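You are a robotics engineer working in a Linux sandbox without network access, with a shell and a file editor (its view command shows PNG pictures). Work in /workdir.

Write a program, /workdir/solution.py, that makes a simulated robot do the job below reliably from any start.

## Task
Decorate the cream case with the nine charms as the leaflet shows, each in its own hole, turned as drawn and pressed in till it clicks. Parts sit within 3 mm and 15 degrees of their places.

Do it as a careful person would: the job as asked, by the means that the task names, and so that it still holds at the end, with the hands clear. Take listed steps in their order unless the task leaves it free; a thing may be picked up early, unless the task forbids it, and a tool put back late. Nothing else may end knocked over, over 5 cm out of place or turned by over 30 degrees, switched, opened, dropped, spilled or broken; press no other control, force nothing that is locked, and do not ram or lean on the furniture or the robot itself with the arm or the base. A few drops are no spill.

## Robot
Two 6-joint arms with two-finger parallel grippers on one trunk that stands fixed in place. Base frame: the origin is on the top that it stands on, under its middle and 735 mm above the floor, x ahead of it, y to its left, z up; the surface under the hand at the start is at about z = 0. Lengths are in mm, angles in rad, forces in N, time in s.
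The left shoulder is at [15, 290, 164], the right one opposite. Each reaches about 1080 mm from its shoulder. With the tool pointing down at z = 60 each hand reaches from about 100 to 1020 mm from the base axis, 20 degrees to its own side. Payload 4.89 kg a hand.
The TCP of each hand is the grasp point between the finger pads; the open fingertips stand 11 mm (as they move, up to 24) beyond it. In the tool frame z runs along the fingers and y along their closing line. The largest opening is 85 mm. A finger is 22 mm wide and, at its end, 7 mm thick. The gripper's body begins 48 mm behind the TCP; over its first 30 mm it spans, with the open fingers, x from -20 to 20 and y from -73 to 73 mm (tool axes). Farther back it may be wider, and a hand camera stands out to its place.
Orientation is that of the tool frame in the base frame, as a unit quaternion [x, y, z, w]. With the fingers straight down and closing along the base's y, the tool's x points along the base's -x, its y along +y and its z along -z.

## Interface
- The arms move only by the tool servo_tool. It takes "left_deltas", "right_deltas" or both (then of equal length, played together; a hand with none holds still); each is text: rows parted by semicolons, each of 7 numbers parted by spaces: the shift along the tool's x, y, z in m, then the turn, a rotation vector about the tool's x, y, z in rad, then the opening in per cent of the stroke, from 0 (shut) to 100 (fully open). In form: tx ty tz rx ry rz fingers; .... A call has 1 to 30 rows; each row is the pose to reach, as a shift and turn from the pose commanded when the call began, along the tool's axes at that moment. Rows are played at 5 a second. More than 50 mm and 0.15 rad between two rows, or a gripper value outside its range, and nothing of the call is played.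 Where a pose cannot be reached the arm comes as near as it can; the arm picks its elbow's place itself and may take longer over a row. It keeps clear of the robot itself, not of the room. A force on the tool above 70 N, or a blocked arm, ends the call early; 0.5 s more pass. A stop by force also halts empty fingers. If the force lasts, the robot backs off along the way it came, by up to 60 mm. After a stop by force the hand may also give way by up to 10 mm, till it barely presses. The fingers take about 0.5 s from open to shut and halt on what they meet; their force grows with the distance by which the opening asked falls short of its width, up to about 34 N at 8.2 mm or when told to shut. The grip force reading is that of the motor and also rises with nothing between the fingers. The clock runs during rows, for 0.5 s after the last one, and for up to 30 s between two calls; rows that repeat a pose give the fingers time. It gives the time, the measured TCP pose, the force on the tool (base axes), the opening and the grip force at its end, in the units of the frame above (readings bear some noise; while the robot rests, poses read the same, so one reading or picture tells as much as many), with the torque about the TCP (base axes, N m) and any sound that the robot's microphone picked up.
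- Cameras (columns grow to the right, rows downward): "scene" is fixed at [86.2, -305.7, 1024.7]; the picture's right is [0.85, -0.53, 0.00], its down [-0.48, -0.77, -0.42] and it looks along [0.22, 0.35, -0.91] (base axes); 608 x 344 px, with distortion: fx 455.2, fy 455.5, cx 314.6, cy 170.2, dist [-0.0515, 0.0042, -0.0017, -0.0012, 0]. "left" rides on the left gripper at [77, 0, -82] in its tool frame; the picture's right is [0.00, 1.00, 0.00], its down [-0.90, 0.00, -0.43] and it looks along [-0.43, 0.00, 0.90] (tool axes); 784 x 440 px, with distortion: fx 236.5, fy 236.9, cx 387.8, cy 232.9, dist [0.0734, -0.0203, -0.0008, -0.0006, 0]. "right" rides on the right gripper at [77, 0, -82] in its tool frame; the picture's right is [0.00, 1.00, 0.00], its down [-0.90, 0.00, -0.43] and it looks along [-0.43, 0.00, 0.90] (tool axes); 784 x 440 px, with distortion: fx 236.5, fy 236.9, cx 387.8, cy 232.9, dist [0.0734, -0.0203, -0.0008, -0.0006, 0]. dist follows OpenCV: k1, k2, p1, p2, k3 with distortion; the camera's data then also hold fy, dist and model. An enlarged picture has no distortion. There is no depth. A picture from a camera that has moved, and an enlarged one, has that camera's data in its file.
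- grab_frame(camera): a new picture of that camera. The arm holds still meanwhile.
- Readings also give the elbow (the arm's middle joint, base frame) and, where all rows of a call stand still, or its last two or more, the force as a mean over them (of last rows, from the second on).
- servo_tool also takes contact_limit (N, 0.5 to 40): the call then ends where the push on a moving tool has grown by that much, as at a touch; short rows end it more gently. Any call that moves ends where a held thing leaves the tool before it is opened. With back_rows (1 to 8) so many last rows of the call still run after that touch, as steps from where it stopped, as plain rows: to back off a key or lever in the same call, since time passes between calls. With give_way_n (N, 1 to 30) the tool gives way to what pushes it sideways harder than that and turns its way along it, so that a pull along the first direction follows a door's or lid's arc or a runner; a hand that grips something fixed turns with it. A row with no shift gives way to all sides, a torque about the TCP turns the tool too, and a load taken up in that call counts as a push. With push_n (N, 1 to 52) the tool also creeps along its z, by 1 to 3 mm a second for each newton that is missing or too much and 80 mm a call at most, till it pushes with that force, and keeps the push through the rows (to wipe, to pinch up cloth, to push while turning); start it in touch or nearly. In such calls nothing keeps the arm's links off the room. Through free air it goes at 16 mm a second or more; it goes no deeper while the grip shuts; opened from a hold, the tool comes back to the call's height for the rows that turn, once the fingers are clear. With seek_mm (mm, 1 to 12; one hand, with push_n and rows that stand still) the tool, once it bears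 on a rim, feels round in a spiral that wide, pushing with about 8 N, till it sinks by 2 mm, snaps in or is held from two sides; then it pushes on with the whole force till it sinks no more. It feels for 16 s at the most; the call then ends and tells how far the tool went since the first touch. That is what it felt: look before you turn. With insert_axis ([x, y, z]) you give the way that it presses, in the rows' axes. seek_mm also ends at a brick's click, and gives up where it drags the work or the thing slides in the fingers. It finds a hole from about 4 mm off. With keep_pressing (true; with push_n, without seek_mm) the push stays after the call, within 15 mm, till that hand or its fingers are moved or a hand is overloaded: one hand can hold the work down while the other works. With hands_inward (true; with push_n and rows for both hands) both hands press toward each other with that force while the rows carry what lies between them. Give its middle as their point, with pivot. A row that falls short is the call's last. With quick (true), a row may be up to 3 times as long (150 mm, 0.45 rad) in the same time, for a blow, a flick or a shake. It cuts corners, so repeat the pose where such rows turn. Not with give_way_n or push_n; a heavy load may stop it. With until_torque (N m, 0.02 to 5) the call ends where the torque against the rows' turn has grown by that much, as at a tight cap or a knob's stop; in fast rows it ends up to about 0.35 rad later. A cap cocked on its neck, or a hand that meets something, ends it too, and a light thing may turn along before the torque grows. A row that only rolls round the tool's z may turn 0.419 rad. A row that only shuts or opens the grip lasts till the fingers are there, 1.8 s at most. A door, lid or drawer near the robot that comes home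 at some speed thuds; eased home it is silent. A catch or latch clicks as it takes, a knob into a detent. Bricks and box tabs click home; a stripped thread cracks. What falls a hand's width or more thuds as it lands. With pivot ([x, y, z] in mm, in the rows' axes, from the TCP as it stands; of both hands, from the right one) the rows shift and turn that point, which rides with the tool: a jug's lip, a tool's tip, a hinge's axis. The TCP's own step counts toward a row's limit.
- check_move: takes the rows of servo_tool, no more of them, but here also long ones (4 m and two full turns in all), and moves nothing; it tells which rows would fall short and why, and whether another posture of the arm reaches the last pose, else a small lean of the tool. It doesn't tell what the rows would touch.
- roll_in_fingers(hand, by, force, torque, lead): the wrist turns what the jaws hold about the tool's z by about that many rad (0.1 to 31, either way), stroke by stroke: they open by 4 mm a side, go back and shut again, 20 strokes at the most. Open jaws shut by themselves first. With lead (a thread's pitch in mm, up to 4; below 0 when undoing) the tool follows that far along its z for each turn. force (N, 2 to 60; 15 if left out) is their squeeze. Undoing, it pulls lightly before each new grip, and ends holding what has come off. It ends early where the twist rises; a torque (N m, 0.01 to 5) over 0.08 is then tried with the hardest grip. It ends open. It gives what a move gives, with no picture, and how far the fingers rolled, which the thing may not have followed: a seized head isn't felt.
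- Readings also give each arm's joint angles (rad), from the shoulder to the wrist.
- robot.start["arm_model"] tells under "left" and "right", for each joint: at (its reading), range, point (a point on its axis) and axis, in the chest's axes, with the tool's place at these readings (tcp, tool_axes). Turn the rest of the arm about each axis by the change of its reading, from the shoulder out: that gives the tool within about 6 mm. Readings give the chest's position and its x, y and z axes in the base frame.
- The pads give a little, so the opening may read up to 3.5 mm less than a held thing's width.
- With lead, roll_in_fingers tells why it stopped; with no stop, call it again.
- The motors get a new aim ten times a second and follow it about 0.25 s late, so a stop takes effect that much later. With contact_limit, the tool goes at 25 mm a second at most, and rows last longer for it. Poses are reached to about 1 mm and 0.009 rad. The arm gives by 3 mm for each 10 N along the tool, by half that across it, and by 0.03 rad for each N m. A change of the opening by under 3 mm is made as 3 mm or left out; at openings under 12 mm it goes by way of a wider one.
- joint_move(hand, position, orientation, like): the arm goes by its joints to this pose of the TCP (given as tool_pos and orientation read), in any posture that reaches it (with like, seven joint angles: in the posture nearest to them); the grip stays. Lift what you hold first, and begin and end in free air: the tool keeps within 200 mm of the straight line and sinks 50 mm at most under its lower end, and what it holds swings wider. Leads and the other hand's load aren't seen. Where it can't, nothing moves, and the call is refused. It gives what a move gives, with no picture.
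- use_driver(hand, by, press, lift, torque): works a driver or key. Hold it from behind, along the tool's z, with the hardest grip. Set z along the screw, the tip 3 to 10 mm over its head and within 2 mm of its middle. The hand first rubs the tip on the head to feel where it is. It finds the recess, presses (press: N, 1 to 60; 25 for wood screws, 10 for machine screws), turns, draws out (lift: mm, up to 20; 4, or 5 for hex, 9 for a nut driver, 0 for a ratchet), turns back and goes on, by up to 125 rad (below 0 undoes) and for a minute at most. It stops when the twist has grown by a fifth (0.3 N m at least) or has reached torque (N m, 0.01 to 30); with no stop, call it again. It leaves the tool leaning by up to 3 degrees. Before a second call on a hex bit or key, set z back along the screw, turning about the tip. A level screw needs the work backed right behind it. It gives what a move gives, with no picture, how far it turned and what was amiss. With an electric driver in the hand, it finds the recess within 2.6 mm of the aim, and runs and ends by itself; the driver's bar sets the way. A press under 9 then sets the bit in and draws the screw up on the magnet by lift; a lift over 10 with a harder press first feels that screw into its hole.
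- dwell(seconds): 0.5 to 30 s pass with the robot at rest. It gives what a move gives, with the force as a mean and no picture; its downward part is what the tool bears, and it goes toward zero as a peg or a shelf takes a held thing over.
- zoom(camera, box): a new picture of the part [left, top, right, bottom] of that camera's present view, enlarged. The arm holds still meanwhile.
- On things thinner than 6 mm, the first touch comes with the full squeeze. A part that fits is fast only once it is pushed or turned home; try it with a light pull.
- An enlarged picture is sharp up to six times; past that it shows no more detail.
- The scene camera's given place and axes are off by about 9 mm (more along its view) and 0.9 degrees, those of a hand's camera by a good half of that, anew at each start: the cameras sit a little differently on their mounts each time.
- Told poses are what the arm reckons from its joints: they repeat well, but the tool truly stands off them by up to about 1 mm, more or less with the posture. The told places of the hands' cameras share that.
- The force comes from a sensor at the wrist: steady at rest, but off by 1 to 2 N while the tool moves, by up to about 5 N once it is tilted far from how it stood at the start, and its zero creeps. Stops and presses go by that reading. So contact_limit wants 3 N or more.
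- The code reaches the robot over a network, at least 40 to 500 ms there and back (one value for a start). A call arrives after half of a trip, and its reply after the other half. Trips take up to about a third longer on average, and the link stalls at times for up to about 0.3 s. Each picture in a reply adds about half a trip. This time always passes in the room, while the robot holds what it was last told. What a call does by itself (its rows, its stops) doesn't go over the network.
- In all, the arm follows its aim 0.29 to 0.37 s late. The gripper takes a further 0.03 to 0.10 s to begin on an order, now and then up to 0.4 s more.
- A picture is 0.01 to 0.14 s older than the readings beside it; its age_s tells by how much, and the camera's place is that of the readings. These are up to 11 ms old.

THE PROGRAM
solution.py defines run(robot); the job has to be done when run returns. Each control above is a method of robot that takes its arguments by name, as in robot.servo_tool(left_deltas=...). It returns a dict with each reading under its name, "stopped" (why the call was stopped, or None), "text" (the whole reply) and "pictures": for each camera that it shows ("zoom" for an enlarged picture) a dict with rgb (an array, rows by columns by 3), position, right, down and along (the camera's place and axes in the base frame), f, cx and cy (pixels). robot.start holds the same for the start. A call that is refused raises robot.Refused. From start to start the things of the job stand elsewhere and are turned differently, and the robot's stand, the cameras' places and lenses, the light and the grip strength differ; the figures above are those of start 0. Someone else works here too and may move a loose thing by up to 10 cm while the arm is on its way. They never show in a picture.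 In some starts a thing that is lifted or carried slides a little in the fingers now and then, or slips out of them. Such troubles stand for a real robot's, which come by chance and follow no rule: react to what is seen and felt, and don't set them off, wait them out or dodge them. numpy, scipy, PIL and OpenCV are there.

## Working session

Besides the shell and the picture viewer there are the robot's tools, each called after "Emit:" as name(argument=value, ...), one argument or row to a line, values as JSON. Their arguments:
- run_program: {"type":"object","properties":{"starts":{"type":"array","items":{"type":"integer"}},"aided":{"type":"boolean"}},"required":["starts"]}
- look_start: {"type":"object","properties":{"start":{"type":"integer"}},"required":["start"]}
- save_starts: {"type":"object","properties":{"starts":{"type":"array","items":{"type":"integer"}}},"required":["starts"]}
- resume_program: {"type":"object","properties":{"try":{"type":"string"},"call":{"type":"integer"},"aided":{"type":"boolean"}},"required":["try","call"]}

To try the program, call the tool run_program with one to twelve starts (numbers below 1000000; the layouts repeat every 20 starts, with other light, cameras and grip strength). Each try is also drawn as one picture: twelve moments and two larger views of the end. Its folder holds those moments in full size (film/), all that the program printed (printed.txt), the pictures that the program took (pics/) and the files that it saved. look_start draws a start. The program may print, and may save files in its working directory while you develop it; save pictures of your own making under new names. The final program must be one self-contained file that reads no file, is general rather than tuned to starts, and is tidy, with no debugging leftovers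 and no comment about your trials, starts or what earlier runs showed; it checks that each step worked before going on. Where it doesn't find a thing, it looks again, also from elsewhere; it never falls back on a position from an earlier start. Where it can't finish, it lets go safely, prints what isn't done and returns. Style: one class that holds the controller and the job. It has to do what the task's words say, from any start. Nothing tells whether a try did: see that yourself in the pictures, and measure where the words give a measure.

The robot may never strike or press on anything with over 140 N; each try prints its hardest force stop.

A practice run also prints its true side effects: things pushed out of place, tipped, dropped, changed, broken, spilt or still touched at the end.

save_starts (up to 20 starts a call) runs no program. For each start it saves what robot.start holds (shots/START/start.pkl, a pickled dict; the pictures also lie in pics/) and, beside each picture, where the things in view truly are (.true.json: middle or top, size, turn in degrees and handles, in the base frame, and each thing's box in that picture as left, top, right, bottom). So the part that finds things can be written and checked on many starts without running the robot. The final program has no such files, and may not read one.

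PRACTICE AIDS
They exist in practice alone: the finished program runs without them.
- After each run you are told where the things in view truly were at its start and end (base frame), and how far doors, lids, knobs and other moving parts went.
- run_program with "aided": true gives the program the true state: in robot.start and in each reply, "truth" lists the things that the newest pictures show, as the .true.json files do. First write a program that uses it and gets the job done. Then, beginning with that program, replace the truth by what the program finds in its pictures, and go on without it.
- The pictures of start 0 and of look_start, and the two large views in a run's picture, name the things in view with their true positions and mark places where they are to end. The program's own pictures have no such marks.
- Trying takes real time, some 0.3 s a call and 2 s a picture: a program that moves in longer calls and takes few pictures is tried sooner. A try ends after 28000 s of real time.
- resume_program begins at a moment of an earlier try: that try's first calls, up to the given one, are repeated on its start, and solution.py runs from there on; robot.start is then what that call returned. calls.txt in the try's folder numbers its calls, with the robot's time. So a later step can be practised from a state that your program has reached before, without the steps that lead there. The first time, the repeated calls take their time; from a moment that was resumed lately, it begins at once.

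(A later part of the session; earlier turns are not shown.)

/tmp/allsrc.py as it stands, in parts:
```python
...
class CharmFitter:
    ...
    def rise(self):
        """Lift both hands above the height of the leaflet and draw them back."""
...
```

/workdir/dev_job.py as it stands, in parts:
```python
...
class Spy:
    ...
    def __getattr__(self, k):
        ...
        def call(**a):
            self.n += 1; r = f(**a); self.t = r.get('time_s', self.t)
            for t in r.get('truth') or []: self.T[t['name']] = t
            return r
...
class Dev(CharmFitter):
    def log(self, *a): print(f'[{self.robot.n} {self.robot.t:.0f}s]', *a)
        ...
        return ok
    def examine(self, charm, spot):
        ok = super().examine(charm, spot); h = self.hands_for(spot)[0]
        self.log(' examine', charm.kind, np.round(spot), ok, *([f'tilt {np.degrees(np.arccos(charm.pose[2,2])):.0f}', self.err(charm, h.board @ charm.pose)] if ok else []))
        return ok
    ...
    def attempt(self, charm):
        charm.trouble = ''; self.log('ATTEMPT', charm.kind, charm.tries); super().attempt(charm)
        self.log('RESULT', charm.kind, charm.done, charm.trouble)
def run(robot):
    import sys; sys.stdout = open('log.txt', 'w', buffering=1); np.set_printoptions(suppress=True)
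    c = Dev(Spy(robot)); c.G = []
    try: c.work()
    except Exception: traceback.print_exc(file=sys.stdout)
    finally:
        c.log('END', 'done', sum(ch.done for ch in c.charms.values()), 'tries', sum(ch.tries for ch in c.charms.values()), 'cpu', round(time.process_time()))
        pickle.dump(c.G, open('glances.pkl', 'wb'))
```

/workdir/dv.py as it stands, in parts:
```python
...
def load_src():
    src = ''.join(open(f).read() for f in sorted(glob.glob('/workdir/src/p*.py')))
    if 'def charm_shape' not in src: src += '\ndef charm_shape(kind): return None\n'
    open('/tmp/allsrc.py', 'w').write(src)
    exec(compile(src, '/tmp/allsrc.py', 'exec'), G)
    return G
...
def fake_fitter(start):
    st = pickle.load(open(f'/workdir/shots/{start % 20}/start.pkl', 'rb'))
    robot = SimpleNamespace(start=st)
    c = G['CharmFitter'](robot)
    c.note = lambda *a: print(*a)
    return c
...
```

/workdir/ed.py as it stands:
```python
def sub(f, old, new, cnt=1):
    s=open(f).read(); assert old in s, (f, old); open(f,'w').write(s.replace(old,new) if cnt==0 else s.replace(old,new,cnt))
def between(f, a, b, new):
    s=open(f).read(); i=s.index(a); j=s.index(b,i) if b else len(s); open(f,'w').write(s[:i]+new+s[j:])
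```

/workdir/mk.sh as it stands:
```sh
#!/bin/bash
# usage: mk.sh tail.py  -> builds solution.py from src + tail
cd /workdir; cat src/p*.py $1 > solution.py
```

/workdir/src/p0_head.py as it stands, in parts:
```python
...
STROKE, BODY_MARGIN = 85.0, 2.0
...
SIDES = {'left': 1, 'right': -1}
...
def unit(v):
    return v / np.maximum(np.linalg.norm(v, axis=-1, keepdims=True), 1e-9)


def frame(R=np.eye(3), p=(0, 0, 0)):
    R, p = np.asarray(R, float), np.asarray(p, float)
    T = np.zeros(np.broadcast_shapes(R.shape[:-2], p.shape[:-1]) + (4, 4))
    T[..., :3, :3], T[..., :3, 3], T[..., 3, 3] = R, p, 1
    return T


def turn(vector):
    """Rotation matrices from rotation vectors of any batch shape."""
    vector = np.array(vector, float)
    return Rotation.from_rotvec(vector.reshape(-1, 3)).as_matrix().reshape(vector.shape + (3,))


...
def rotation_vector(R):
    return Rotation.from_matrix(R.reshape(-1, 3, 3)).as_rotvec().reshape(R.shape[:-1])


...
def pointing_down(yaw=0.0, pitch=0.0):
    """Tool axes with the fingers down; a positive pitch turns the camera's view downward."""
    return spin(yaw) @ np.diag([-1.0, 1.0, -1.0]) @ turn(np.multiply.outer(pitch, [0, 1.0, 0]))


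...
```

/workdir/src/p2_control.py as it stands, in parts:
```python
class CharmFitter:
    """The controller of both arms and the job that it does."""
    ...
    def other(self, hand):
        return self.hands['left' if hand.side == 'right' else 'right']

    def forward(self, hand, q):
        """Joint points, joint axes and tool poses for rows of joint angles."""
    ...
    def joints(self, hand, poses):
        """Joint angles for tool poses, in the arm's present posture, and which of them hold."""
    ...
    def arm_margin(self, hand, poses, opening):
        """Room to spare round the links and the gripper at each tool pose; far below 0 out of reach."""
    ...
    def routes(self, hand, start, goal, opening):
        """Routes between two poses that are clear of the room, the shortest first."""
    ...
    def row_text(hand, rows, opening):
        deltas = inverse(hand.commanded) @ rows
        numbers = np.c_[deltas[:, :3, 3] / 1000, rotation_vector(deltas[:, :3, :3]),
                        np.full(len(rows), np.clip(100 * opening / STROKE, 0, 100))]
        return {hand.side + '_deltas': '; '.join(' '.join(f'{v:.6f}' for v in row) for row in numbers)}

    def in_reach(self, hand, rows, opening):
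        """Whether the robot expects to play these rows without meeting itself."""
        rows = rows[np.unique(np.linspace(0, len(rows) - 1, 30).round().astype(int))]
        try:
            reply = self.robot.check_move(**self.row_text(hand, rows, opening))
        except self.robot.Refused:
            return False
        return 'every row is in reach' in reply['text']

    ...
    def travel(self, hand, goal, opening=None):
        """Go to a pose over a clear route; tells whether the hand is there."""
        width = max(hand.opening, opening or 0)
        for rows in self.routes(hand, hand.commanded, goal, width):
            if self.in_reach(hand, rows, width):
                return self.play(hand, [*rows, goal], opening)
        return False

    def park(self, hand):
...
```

```bash
cd /workdir && cat > lg.py <<'E'
# compact log view: one line per attempt
import sys,re
def show(folder, all_=False):
    out=[]; cur=None
    for l in open(folder+'/log.txt'):
        l=l.rstrip(); m=re.match(r'\[(\d+) (\d+)s\] +(.*)',l)
        if not m: out.append((True,l)); continue
        n,t,s=m.groups()
        if s.startswith('ATTEMPT'): cur=[f'{n} {s[8:]}:']; odd=False; n0=int(n)
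        elif s.startswith('END'): out.append((True,s))
        elif cur is None: 
            if not s.startswith('survey'): out.append((True,n+' '+s[:200]))
        elif s.startswith('RESULT'):
            r=s.split(' ',2)[2].strip(); 
            if int(n)-n0>110: odd=True; cur.append(f'CALLS {int(n)-n0}')
            out.append((odd or (r not in('True','False')),' '.join(cur)+' => '+r)); cur=None
        elif s.startswith('examine'):
            if 'True' in s: cur.append(re.search(r'tilt \d+',s).group().replace('tilt ','t') if s.split()[1]==cur[0].split()[1] else 'nb')
            else: cur.append('NOTFOUND'); odd=True
        elif s.startswith('survey'): cur.append('S')
        elif s.startswith('approach'):
            w=s.split(); cur.append(f'{w[1][0]} {w[2]} w{w[6]} g{w[8]} l{w[10]} s{w[12]} r{w[14]}'+('' if w[4]=='2.4' else ' gap'+w[4]))
            if w[2]=='HOLE' and float(w[8])<2: odd=True
        elif s.startswith('glance NONE'): cur.append('GNONE'); odd=True
        elif s.startswith('glance held'):
            sh=[float(x) for x in re.search(r'shift \[(.*?)\]',s).group(1).split()]; tn=float(re.search(r'turn ([\d.]+)',s).group(1)); d=sum(x*x for x in sh)**.5
            if d>1.5 or tn>10: cur.append(f'SLID({d:.1f},{tn:.0f})'); odd=True
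        elif s.startswith('enter False'): cur.append('MISS'); odd=True
        elif s.startswith('push False'): cur.append('NOCLICK'); odd=True
        elif s.startswith('lay'):
            if 'HOLE' in ' '.join(cur): cur.append('LAY'); odd=True
        elif s.startswith('play'):
            if 'CONTACT' in s and ("limit': 8" in s or "limit': 3" in s): continue
            cur.append('['+n+' '+re.sub(r' +',' ',s[5:])[:170]+']'); odd=True
        elif s[:3].isupper(): cur.append(s[:80]); odd=True
    print('==',folder); 
    for o,s in out:
        if o or all_: print(s)
a=[x for x in sys.argv[1:] if x!='-a']
for f in a: show(f,'-a' in sys.argv)
E
python lg.py -a runs/018_*
```

```text
== runs/018_start0
90 flower 0: t1 l HOLE w16.4 g5.0 l1 s0 r6.3 => True
129 star 0: t0 l HOLE w17.4 g5.0 l0 s0 r6.3 => True
161 heart 0: t27 r HOLE w17.7 g2.0 l8 s20 r2.2 SLID(1.2,14) SLID(1.0,12) => False
223 heart 1: t0 => True
235 diamond 0: t1 nb l HOLE w12.0 g5.0 l1 s0 r6.3 => True
276 raindrop 0: t90 r st50 w17.4 g1.1 l2 s90 r1.1 => False
303 raindrop 1: t37 r HOLE w18.6 g2.5 l8 s30 r2.0 => True
336 clover 0: t44 l HOLE w18.1 g3.6 l44 s0 r2.3 MISS => True
378 hexagon 0: t1 r HOLE w15.3 g5.0 l1 s0 r6.1 => True
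412 sun 0: t1 CALLS 386 => False no grasp of it is in reach
798 sun 1: t2 l HOLE w17.4 g4.8 l2 s0 r5.5 SLID(1.9,5) MISS MISS MISS MISS => True
851 arrow 0: t51 r HOLE w18.3 g2.1 l16 s40 r0.9 => True
END done 9 tries 12 cpu 65
== runs/018_start12
90 flower 0: t49 r HOLE w18.1 g2.9 l49 s0 r1.9 => True
135 star 0: t23 l HOLE w17.4 g4.8 l23 s0 r2.1 MISS => True
175 heart 0: t9 r HOLE w16.7 g1.5 l9 s0 r1.9 => True
209 diamond 0: t90 l st50 w8.0 g3.8 l24 s90 r4.4 => False
237 diamond 1: t93 l st50 w8.0 g3.8 l23 s90 r5.7 => False
262 diamond 2: t92 l st50 w8.0 g3.8 l39 s90 r5.2 => False
287 diamond 3: t88 l st50 w8.0 g3.8 l23 s90 r6.2 => False
312 diamond 4: t89 l st50 w8.0 g3.8 l23 s90 r6.3 => False
343 diamond 5: t91 nb l st50 w8.0 g3.8 l23 s90 r6.3 => False
378 diamond 6: t90 l st50 w8.0 g3.7 l8 s90 r9.0 => False
403 diamond 7: t39 l HOLE w12.0 g1.0 l12 s30 r2.5 => True
435 raindrop 0: t1 r HOLE w14.7 g2.7 l1 s0 r7.4 => True
470 clover 0: t180 l st100 w18.4 g2.0 l60 s120 r1.4 => False
498 clover 1: t92 l st50 w8.0 g4.8 l15 s90 r9.0 => False
543 clover 2: t29 l HOLE w15.6 g2.2 l9 s20 r4.0 => True
576 hexagon 0: t91 l st50 w8.0 g3.8 l1 s90 r2.1 => False
625 hexagon 1: t31 l HOLE w17.6 g3.8 l31 s0 r4.7 => True
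658 sun 0: t180 l st100 w18.0 g3.0 l60 s120 r2.6 => False
700 sun 1: t90 l st50 w8.0 g4.8 l6 s90 r9.0 => False
726 sun 2: t27 l HOLE w17.4 g4.7 l27 s0 r4.5 => True
766 arrow 0: t3 r HOLE w15.7 g4.0 l13 s10 r3.0 => True
END done 9 tries 21 cpu 82
== runs/018_start5
90 flower 0: t54 CALLS 356 => False no grasp of it is in reach
446 flower 1: t54 CALLS 350 => False no grasp of it is in reach
796 flower 2: t54 CALLS 350 => False no grasp of it is in reach
1146 flower 3: t54 CALLS 355 => False no grasp of it is in reach
1501 flower 4: t54 CALLS 360 => False no grasp of it is in reach
1861 flower 5: t54 CALLS 350 => False no grasp of it is in reach
2211 flower 6: t54 CALLS 355 => False no grasp of it is in reach
2566 flower 7: t54 r HOLE w17.9 g0.8 l16 s40 r2.0 gap1.0 CALLS 293 => True
2859 star 0: t0 l HOLE w17.4 g5.0 l0 s0 r6.1 => True
2894 heart 0: t89 r st50 w8.0 g4.8 l12 s90 r6.6 => False
2930 heart 1: t43 r HOLE w15.6 g1.2 l33 s10 r1.2 => True
2962 diamond 0: t1 l HOLE w12.0 g5.0 l1 s0 r5.9 => True
2996 raindrop 0: t1 r HOLE w18.8 g4.3 l1 s0 r6.1 LAY => False
3026 raindrop 1: t2 r HOLE w18.8 g4.3 l2 s0 r5.9 [3044 False {} to go [-0.1 -0.2 0.1] F [ 0. -0.3 0.8] op 18.8 row 2 (right hand): the held thing left the tool] => True
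3059 clover 0: t1 l HOLE w15.6 g5.0 l1 s0 r5.8 => True
3093 hexagon 0: t2 l HOLE w15.3 g4.8 l2 s0 r6.1 => True
3125 sun 0: t0 l HOLE w17.4 g4.5 l0 s0 r4.8 => True
3157 arrow 0: t3 r HOLE w17.8 g5.0 l3 s0 r5.2 => True
END done 9 tries 18 cpu 113
```

```bash
cd /workdir && awk -F'[][ ]' '$2>=161 && $2<=235 || $2>=345 && $2<=378 || $2>=805 && $2<=851' runs/018_start0/log.txt | cut -c1-170; awk -F'[][ ]' '$2>=3000 && $2<=3026' runs/018_start5/log.txt | cut -c1-170;  awk -F'[][ ]' '$2>=237 && $2<=275' runs/018_start12/log.txt | cut -c1-170
```

```text
[161 184s]   glance free shift [-0.5  0.3 -0.3] turn 2.0 err [ 0.5 -0.5  0.5] tilt 1.6 yaw 0.1
[161 184s] RESULT star True 
[161 184s] ATTEMPT heart 0
[172 196s]  examine heart [ -74. -228.   13.] True tilt 27 err [ 0.3 -0.5 -0.7] tilt -2.8 yaw -0.3
[198 215s]  approach right HOLE gap 2.4 w 17.7 grip 2.0 lean 8 slant 20 room 2.2
[201 218s]   glance free shift [-0.2  0.1 -0.1] turn 0.5 err [ 0.4 -0.2 -0.5] tilt -2.3 yaw -0.4
[206 225s]   took 17.7
[207 225s]   glance held shift [-1.   0.1 -0.6] turn 14.1 err [1.4 1.1 0.5] tilt 12.2 yaw -3.3
[211 232s]   glance held shift [0.8 0.2 0.6] turn 11.7 err [ 0.4  0.  -0.3] tilt -1.3 yaw 0.1
[215 236s]   glance held shift [0.1 0.2 0.1] turn 1.2 err [ 0.2  0.5 -0.4] tilt 0.3 yaw 0.2
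[218 240s]   enter True [0.3 0.5 1.4] [-0.8 -1.5  6.6]
[220 243s]   push True [ 0.3  0.  -0.1] [0.2 0.8 1.3]
[223 245s]   glance free shift [-0.6 -0.2 -0.4] turn 10.4 err [-1.1  0.7 -0.6] tilt 10.4 yaw -0.9
[223 245s] RESULT heart False 
[223 245s] ATTEMPT heart 1
[235 262s]  examine heart [33. 22. 36.] True tilt 0 err [0.  0.1 0.7] tilt 0.3 yaw 0.1
[235 262s] RESULT heart True 
[235 262s] ATTEMPT diamond 0
[347 393s]  examine clover [ 64. 219.  16.] True tilt 44 err [-0.2 -0.   0.7] tilt 0.8 yaw 0.6
[351 402s]  approach left HOLE gap 2.4 w 18.1 grip 3.6 lean 44 slant 0 room 2.3
[354 404s]   glance free shift [-0.5  0.2 -0.2] turn 0.2 err [-0.4  0.5  0.5] tilt 1.0 yaw 0.7
[359 411s]   took 18.5
[360 411s]   glance held shift [-0.1  0.1  0. ] turn 5.8 err [ 0.6  0.5 -1.2] tilt 1.0 yaw 0.2
[365 419s]   glance held shift [-0.1  0.2  0.1] turn 1.9 err [ 1.1 -1.  -0.6] tilt 0.8 yaw 0.5
[368 424s]    play False {'pressing': True, 'contact_limit': 8} to go [-0.9 -0.3 -3.7] F [ 1.4 -0.7  0.5] op 18.5  row 5 (left hand): CONTACT
[368 424s]   enter False [0.9 0.3 2.7] [ 1.4 -0.7  0.5]
[370 425s]   glance held shift [-0.1  0.3  0. ] turn 0.8 err [ 1.  -1.4 -1.1] tilt -0.2 yaw 0.4
[373 430s]   enter True [ 0.2 -0.7  0.4] [0.3 0.  4.1]
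[375 432s]   push True [ 0.4 -0.5 -0.6] [ 2.9 -2.   0.1]
[378 435s]   glance free shift [-0.2  0.2  0.1] turn 1.2 err [0.2 0.  0.1] tilt 1.1 yaw 0.6
[378 435s] RESULT clover True 
[378 435s] ATTEMPT hexagon 0
[807 675s]  examine sun [-100.  259.   14.] True tilt 2 err [ 0.  -0.1 -0.2] tilt 1.9 yaw -0.1
[810 681s]  approach left HOLE gap 2.4 w 17.4 grip 4.8 lean 2 slant 0 room 5.5
[813 684s]   glance free shift [-0.2  0.1 -0.1] turn 0.4 err [ 0.1 -0.3 -0.1] tilt 1.7 yaw -0.3
[818 691s]   took 17.9
[819 691s]   glance held shift [-0.5 -0.  -0.4] turn 5.5 err [-0.5 -0.7 -0.5] tilt 2.5 yaw -2.1
[823 696s]   glance held shift [1.5 0.2 1.2] turn 4.6 err [0.4 0.4 1. ] tilt -0.1 yaw -0.8
[826 701s]    play False {'pressing': True, 'contact_limit': 8} to go [-0.1  0.3 -3.5] F [-0.2 -1.   1.4] op 17.9  row 5 (left hand): CONTACT
[826 701s]   enter False [ 0.1 -0.3  2.5] [-0.2 -1.   1.4]
[828 702s]   glance held shift [0.  0.  0.2] turn 4.7 err [-0.4  0.1  1.6] tilt 2.6 yaw -2.6
[831 706s]    play False {'pressing': True, 'contact_limit': 8} to go [ 0.1 -0.1 -3.4] F [ 0.6 -0.4  2.7] op 17.9  row 5 (left hand): CONTACT
[831 706s]   enter False [-0.1  0.1  2.4] [ 0.6 -0.4  2.7]
[833 707s]   glance held shift [-0.1  0.   0.1] turn 0.8 err [-0.4  0.4  0.6] tilt -3.4 yaw -2.3
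[836 712s]    play False {'pressing': True, 'contact_limit': 8} to go [-0.1  0.4 -3.7] F [-0.2 -0.7  2.5] op 17.9  row 5 (left hand): CONTACT
[836 712s]   enter False [ 0.1 -0.4  2.7] [-0.2 -0.7  2.5]
[838 713s]   glance held shift [-0.   0.   0.1] turn 0.9 err [0.4 0.5 0.5] tilt -2.9 yaw -2.8
[841 718s]    play False {'pressing': True, 'contact_limit': 8} to go [-0.  -0.1 -3.5] F [ 0.5 -0.9  2.3] op 17.9  row 5 (left hand): CONTACT
[841 718s]   enter False [0.  0.1 2.5] [ 0.5 -0.9  2.3]
[843 719s]   glance held shift [-0.1  0.   0.1] turn 0.3 err [-0.4  0.4  0.5] tilt -4.7 yaw -2.7
[846 723s]   enter True [-0.2 -0.1  2. ] [ 1.2 -0.3  7.5]
[848 726s]   push True [0.  0.4 0.9] [ 2.8 -1.8  1.5]
[851 729s]   glance free shift [-0.1  0.2 -0. ] turn 4.4 err [0.2 0.1 0.2] tilt 3.4 yaw -0.1
[851 729s] RESULT sun True 
[851 729s] ATTEMPT arrow 0
[3008 1001s]  examine raindrop [  18. -250.   13.] True tilt 1 err [-0.8  0.1 -0.2] tilt 0.9 yaw 0.0
[3011 1006s]  approach right HOLE gap 2.4 w 18.8 grip 4.3 lean 1 slant 0 room 6.1
[3014 1008s]   glance free shift [ 0.1 -0.   0.1] turn 0.2 err [-0.9 -0.  -0.3] tilt 0.7 yaw -0.1
[3019 1015s]   took 19.5
[3020 1015s]   glance held shift [-0.9 -0.1 -0.6] turn 9.0 err [ 0.2 -0.3 -0.8] tilt -0.7 yaw 1.0
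[3022 1018s]   lay
[3026 1023s] RESULT raindrop False 
[3026 1023s] ATTEMPT raindrop 1
[237 268s] RESULT diamond False 
[237 268s] ATTEMPT diamond 1
[246 277s]  examine diamond [  5. 165.  25.] True tilt 93 err [-0.3 -0.2  0. ] tilt 2.9 yaw 4.8
[249 284s]  approach left st50 gap 2.4 w 8.0 grip 3.8 lean 23 slant 90 room 5.7
[251 285s]   glance free shift [-0.1 -0.2 -0. ] turn 1.1 err [-0.1 -0.2  0.1] tilt 2.6 yaw 3.4
[256 292s]   took 8.2
[258 295s]   lay
[262 300s] RESULT diamond False 
[262 300s] ATTEMPT diamond 2
[271 309s]  examine diamond [  5. 165.  25.] True tilt 92 err [ 0.  -0.2 -0. ] tilt 1.5 yaw 2.7
[274 316s]  approach left st50 gap 2.4 w 8.0 grip 3.8 lean 39 slant 90 room 5.2
```

```bash
cd /workdir && python - <<'E'
from ed import *
sub('dev_job.py',"            self.n += 1; r = f(**a);","            self.n += 1; r = self.last = f(**a);")
sub('dev_job.py',"    def examine(self","""    def in_reach(self, hand, rows, opening):
        ok = super().in_reach(hand, rows, opening)
        if not ok: self.C.append(dict(n=self.robot.n, side=hand.side, start=hand.commanded, rows=rows, other=self.other(hand).commanded, opening=opening, text=self.robot.last['text']))
        return ok
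    def examine(self""")
sub('dev_job.py',"c.G = []","c.G = []; c.C = []")
sub('dev_job.py',"        pickle.dump(c.G,","        pickle.dump(c.C, open('checks.pkl', 'wb')); pickle.dump(c.G,")
E
cp dev_job.py dev_tmp.py; cat >> dev_tmp.py <<'E'
def decorate(self): self.attempt(self.charms['flower'])
Dev.decorate = decorate
E
./mk.sh dev_tmp.py
```

```text
(no output)
```

Emit:
run_program(
  starts=[5],
  aided=true,
)

```text
start 5: the program ran to its end; ended at 185 s after 445 calls; force stops 0; side effects: none; picture: runs/019_start5/film.png
truly, at the start (base frame, mm): red heart charm middle [493.0, -177.0, 5.0], turned 87.0 degrees; yellow star charm middle [338.0, 245.0, 12.0], turned 167.0 degrees; pink flower charm middle [249.0, -211.0, 14.0], turned -158.0 degrees; green clover charm middle [457.0, 240.0, 12.0], turned 66.0 degrees; blue raindrop charm middle [360.0, -245.0, 12.0], turned -145.0 degrees; purple diamond charm middle [212.0, 51.0, 12.0], turned -137.0 degrees; black arrow charm middle [401.0, -245.0, 12.0], turned 165.0 degrees; orange sun charm middle [195.0, 108.0, 6.0], turned -160.0 degrees; teal hexagon charm middle [230.0, 209.0, 12.0], turned 24.0 degrees; charm case leaflet middle [642.0, 45.0, 133.0], turned -84.0 degrees; charm stand middle [345.0, -152.0, 12.0], turned -90.0 degrees; cream charm case middle [340.0, 5.0, 25.0], turned -90.0 degrees; steel case form middle [340.0, 5.0, 17.0], turned -90.0 degrees; charm case board middle [340.0, 5.0, 3.0], turned -90.0 degrees; charm stand middle [345.0, 163.0, 12.0], turned -90.0 degrees
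truly, at the end (base frame, mm): red heart charm middle [493.0, -177.0, 5.0], turned 87.0 degrees; yellow star charm middle [338.0, 245.0, 12.0], turned 167.0 degrees; pink flower charm middle [249.0, -211.0, 14.0], turned -158.0 degrees; green clover charm middle [457.0, 240.0, 12.0], turned 66.0 degrees; blue raindrop charm middle [360.0, -245.0, 12.0], turned -145.0 degrees; purple diamond charm middle [212.0, 51.0, 12.0], turned -137.0 degrees; black arrow charm middle [401.0, -245.0, 12.0], turned 165.0 degrees; orange sun charm middle [195.0, 108.0, 6.0], turned -160.0 degrees; teal hexagon charm middle [230.0, 209.0, 12.0], turned 24.0 degrees; charm stand middle [345.0, 163.0, 12.0], turned -90.0 degrees; charm stand middle [345.0, -152.0, 12.0], turned -90.0 degrees
```

```bash
cd /workdir && cat > t30.py <<'E'
from dv import *
globals().update(load_src())
np.set_printoptions(suppress=True,precision=2)
C=pickle.load(open(sys.argv[1]+'/checks.pkl','rb')); c=fake_fitter(0); print(len(C))
for d in C[::max(1,len(C)//7)]:
    h=c.hands[d['side']]; q,g=c.joints(h,d['rows'][-1:])
    print(d['n'],d['side'],len(d['rows']),d['start'][:3,3].round(),d['rows'][-1][:3,3].round(),'z',d['rows'][-1][:3,2],'q',q[0]); print('   ',d['text'][:420].replace('\n',' / '))
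E
python t30.py runs/019_start5
```

```text
308
102 right 22 [ 249. -232.   55.] [361.   1.  60.] z [-0.56  0.32 -0.77] q [0.42 0.39 1.93 1.87 1.02 0.82]
    right hand would fall short: row 1 (row 1: the arm would meet the robot's body; short by 20.0 mm and 0.0 rad; another posture of the arm reaches the last pose)
158 left 17 [320. 405. 270.] [ 250. -241.   49.] z [-0.03  0.7  -0.71] q [1.18 1.12 0.61 0.98 1.81 2.89]
    left hand would fall short: row 14, 15, 16, 17 (row 14: the arm would meet the other arm; short by 34.0 mm and 0.122 rad; no clear posture reaches the last pose from here)
202 left 18 [320. 405. 270.] [ 250. -241.   49.] z [-0.03  0.7  -0.71] q [ 1.18  1.12  0.61  0.99  1.81 -0.25]
    left hand would fall short: row 15, 16, 17, 18 (row 15: the arm would meet the other arm; short by 33.0 mm and 0.087 rad; no clear posture reaches the last pose from here)
254 right 32 [ 249. -232.   55.] [ 249. -232.   55.] z [-0.01  0.25 -0.97] q [-0.03 -0.57  2.77  2.18  1.32 -1.65]
    right hand would fall short: row 26, 27, 28, 29, 30 (row 26: joint 6 at its end (1 is at the shoulder); short by 1.0 mm and 1.571 rad; another posture of the arm reaches the last pose)
302 left 19 [320. 405. 270.] [ 250. -241.   49.] z [-0.03  0.7  -0.71] q [ 1.18  1.12  0.61  0.99  1.81 -0.25]
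    left hand would fall short: row 15, 16, 17, 18, 19 (row 15: the arm would meet the other arm; short by 31.0 mm and 0.105 rad; no clear posture reaches the last pose from here)
350 right 36 [ 249. -232.   55.] [ 249. -232.   55.] z [-0.01  0.25 -0.97] q [-0.03 -0.57  2.77  2.18  1.32  1.5 ]
    right hand would fall short: row 25, 26, 27, 28, 29, 30 (row 25: joint 6 at its end (1 is at the shoulder); short by 2.0 mm and 1.71 rad; another posture of the arm reaches the last pose)
402 left 19 [320. 405. 270.] [ 250. -241.   49.] z [-0.03  0.7  -0.71] q [1.18 1.12 0.61 0.98 1.81 2.89]
    left hand would fall short: row 16, 17, 18, 19 (row 16: the arm would meet the other arm; short by 26.0 mm and 0.105 rad; no clear posture reaches the last pose from here)
```

```bash
cd /workdir && python - <<'E'
from ed import *
sub('src/p2_control.py',"""        numbers = np.c_[deltas[:, :3, 3] / 1000, rotation_vector(deltas[:, :3, :3]),
                        np.full(len(rows), np.clip(100 * opening / STROKE, 0, 100))]""","""        turns = rotation_vector(deltas[:, :3, :3])
        for last, this in zip(turns, turns[1:]):
            this += 2 * np.pi * unit(this) * np.round((last - this) @ unit(this) / (2 * np.pi))
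        numbers = np.c_[deltas[:, :3, 3] / 1000, turns, np.full(len(rows), np.clip(100 * opening / STROKE, 0, 100))]""")
E
cat > dev_self.py <<'E'

import pickle
def run(robot):
    c = CharmFitter(robot); c.rise(); rng = np.random.default_rng(1); out = []
    for h in c.hands.values():
        c.park(c.other(h)); c.travel(h, frame(pointing_down(), [330, 100 * h.sign, 150]), 26); n = 0
        while n < 500:
            lean, d, yaw = rng.uniform(0, 1.05), rng.uniform(0, 6.28), rng.uniform(-3.14, 3.14)
            T = frame(turn(lean * np.array([np.cos(d), np.sin(d), 0])) @ pointing_down(yaw), [rng.uniform(70, 400), h.sign * rng.uniform(-120, 370), rng.uniform(25, 100)])
            if c.arm_margin(h, T[None], 24)[0] <= 0: continue
            rows = next(c.routes(h, h.commanded, T, 24), None)
            if rows is None: continue
            n += 1; rows = rows[np.unique(np.linspace(0, len(rows) - 1, 10).round().astype(int))]
            try: text = robot.check_move(**c.row_text(h, rows, 24))['text']
            except robot.Refused as e: text = 'REFUSED ' + str(e)
            out.append((h.side, rows, text, c.other(h).commanded))
    pickle.dump(out, open('self.pkl', 'wb'))
E
./mk.sh dev_self.py
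```

```text
(no output)
```

Emit:
run_program(
  starts=[5],
  aided=true,
)

```text
start 5: the program ran to its end; ended at 143 s after 1010 calls; force stops 0; side effects: none; picture: runs/020_start5/film.png
truly, at the start (base frame, mm): red heart charm middle [493.0, -177.0, 5.0], turned 87.0 degrees; yellow star charm middle [338.0, 245.0, 12.0], turned 167.0 degrees; pink flower charm middle [249.0, -211.0, 14.0], turned -158.0 degrees; green clover charm middle [457.0, 240.0, 12.0], turned 66.0 degrees; blue raindrop charm middle [360.0, -245.0, 12.0], turned -145.0 degrees; purple diamond charm middle [212.0, 51.0, 12.0], turned -137.0 degrees; black arrow charm middle [401.0, -245.0, 12.0], turned 165.0 degrees; orange sun charm middle [195.0, 108.0, 6.0], turned -160.0 degrees; teal hexagon charm middle [230.0, 209.0, 12.0], turned 24.0 degrees; charm case leaflet middle [642.0, 45.0, 133.0], turned -84.0 degrees; charm stand middle [345.0, -152.0, 12.0], turned -90.0 degrees; cream charm case middle [340.0, 5.0, 25.0], turned -90.0 degrees; steel case form middle [340.0, 5.0, 17.0], turned -90.0 degrees; charm case board middle [340.0, 5.0, 3.0], turned -90.0 degrees; charm stand middle [345.0, 163.0, 12.0], turned -90.0 degrees
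truly, at the end (base frame, mm): red heart charm middle [493.0, -177.0, 5.0], turned 87.0 degrees; yellow star charm middle [338.0, 245.0, 12.0], turned 167.0 degrees; pink flower charm middle [249.0, -211.0, 14.0], turned -158.0 degrees; green clover charm middle [457.0, 240.0, 12.0], turned 66.0 degrees; blue raindrop charm middle [360.0, -245.0, 12.0], turned -145.0 degrees; purple diamond charm middle [212.0, 51.0, 12.0], turned -137.0 degrees; black arrow charm middle [401.0, -245.0, 12.0], turned 165.0 degrees; orange sun charm middle [195.0, 108.0, 6.0], turned -160.0 degrees; teal hexagon charm middle [230.0, 209.0, 12.0], turned 24.0 degrees; charm stand middle [345.0, -152.0, 12.0], turned -90.0 degrees; cream charm case middle [340.0, 5.0, 25.0], turned -90.0 degrees; steel case form middle [340.0, 5.0, 17.0], turned -90.0 degrees; charm case board middle [340.0, 5.0, 3.0], turned -90.0 degrees; charm stand middle [345.0, 163.0, 12.0], turned -90.0 degrees; charm case leaflet middle [642.0, 45.0, 133.0], turned -84.0 degrees
```

```bash
cd /workdir && cat > t31.py <<'E'
from dv import *
import re
from collections import Counter
globals().update(load_src())
np.set_printoptions(suppress=True,precision=2,linewidth=170)
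C=pickle.load(open('runs/020_start5/self.pkl','rb')); c=fake_fitter(5); cnt=Counter(); X=[]
for side,rows,text,o in C:
    h=c.hands[side]; m=re.search(r'\(row (\d+): ([^;]*); short by ([\d.]+)',text)
    k=len(rows)-1 if not m else int(m.group(1))-1
    q=c.joints(h,rows[k:k+1])[0]; P=c.forward(h,q)[0][0]
    why='ok' if 'every row is in reach' in text else (m.group(2) if m else text[:60]); cnt[side,why]+=1
    X.append((side,why,q[0],P,rows[k],float(m.group(3)) if m else 0))
print(cnt); print(c.hands['left'].points,c.hands['left'].limits)
pickle.dump(X,open('/tmp/X.pkl','wb'))
for side in SIDES:
    q3=np.array([x[2][2] for x in X if x[0]==side and x[1]=='ok']); print(side,'ok q3 top',np.sort(q3)[-12:])
    for why in {x[1] for x in X}-{'ok'}:
        L=[x for x in X if x[0]==side and x[1]==why]
        if L: print(side,why,'q3',np.sort([x[2][2] for x in L])[:25])
E
python t31.py
```

```text
Counter({('left', 'ok'): 475, ('right', 'ok'): 470, ('right', "the arm would meet the robot's body"): 23, ('left', "the arm would meet the robot's body"): 21, ('right', 'the arm would meet the other arm'): 7, ('left', 'the arm would meet the other arm'): 4})
[[ 60.  419.9 163.9]
 [  4.8 293.4 163.9]
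 [159.7 368.7 573.9]
 [517.3 212.6 535.8]
 [466.5  96.2 535.8]
 [558.1  56.1 435.8]] [[-2.97  2.97]
 [-1.66  1.95]
 [ 0.03  2.86]
 [-1.15  4.76]
 [-2.97  2.97]
 [-3.05  3.05]]
left ok q3 top [2.76 2.76 2.76 2.76 2.77 2.77 2.77 2.77 2.77 2.78 2.78 2.79]
left the arm would meet the other arm q3 [1.3  1.85 1.85 1.94]
left the arm would meet the robot's body q3 [2.12 2.14 2.18 2.55 2.57 2.58 2.59 2.62 2.63 2.65 2.65 2.67 2.67 2.68 2.78 2.78 2.79 2.79 2.79 2.79 2.81]
right ok q3 top [2.76 2.76 2.76 2.76 2.77 2.77 2.77 2.77 2.77 2.77 2.78 2.79]
right the arm would meet the other arm q3 [1.59 1.6  1.75 1.8  1.8  1.86 1.88]
right the arm would meet the robot's body q3 [1.97 2.03 2.13 2.48 2.53 2.55 2.58 2.59 2.59 2.6  2.61 2.62 2.63 2.64 2.65 2.74 2.78 2.78 2.79 2.79 2.79 2.8  2.81]
```

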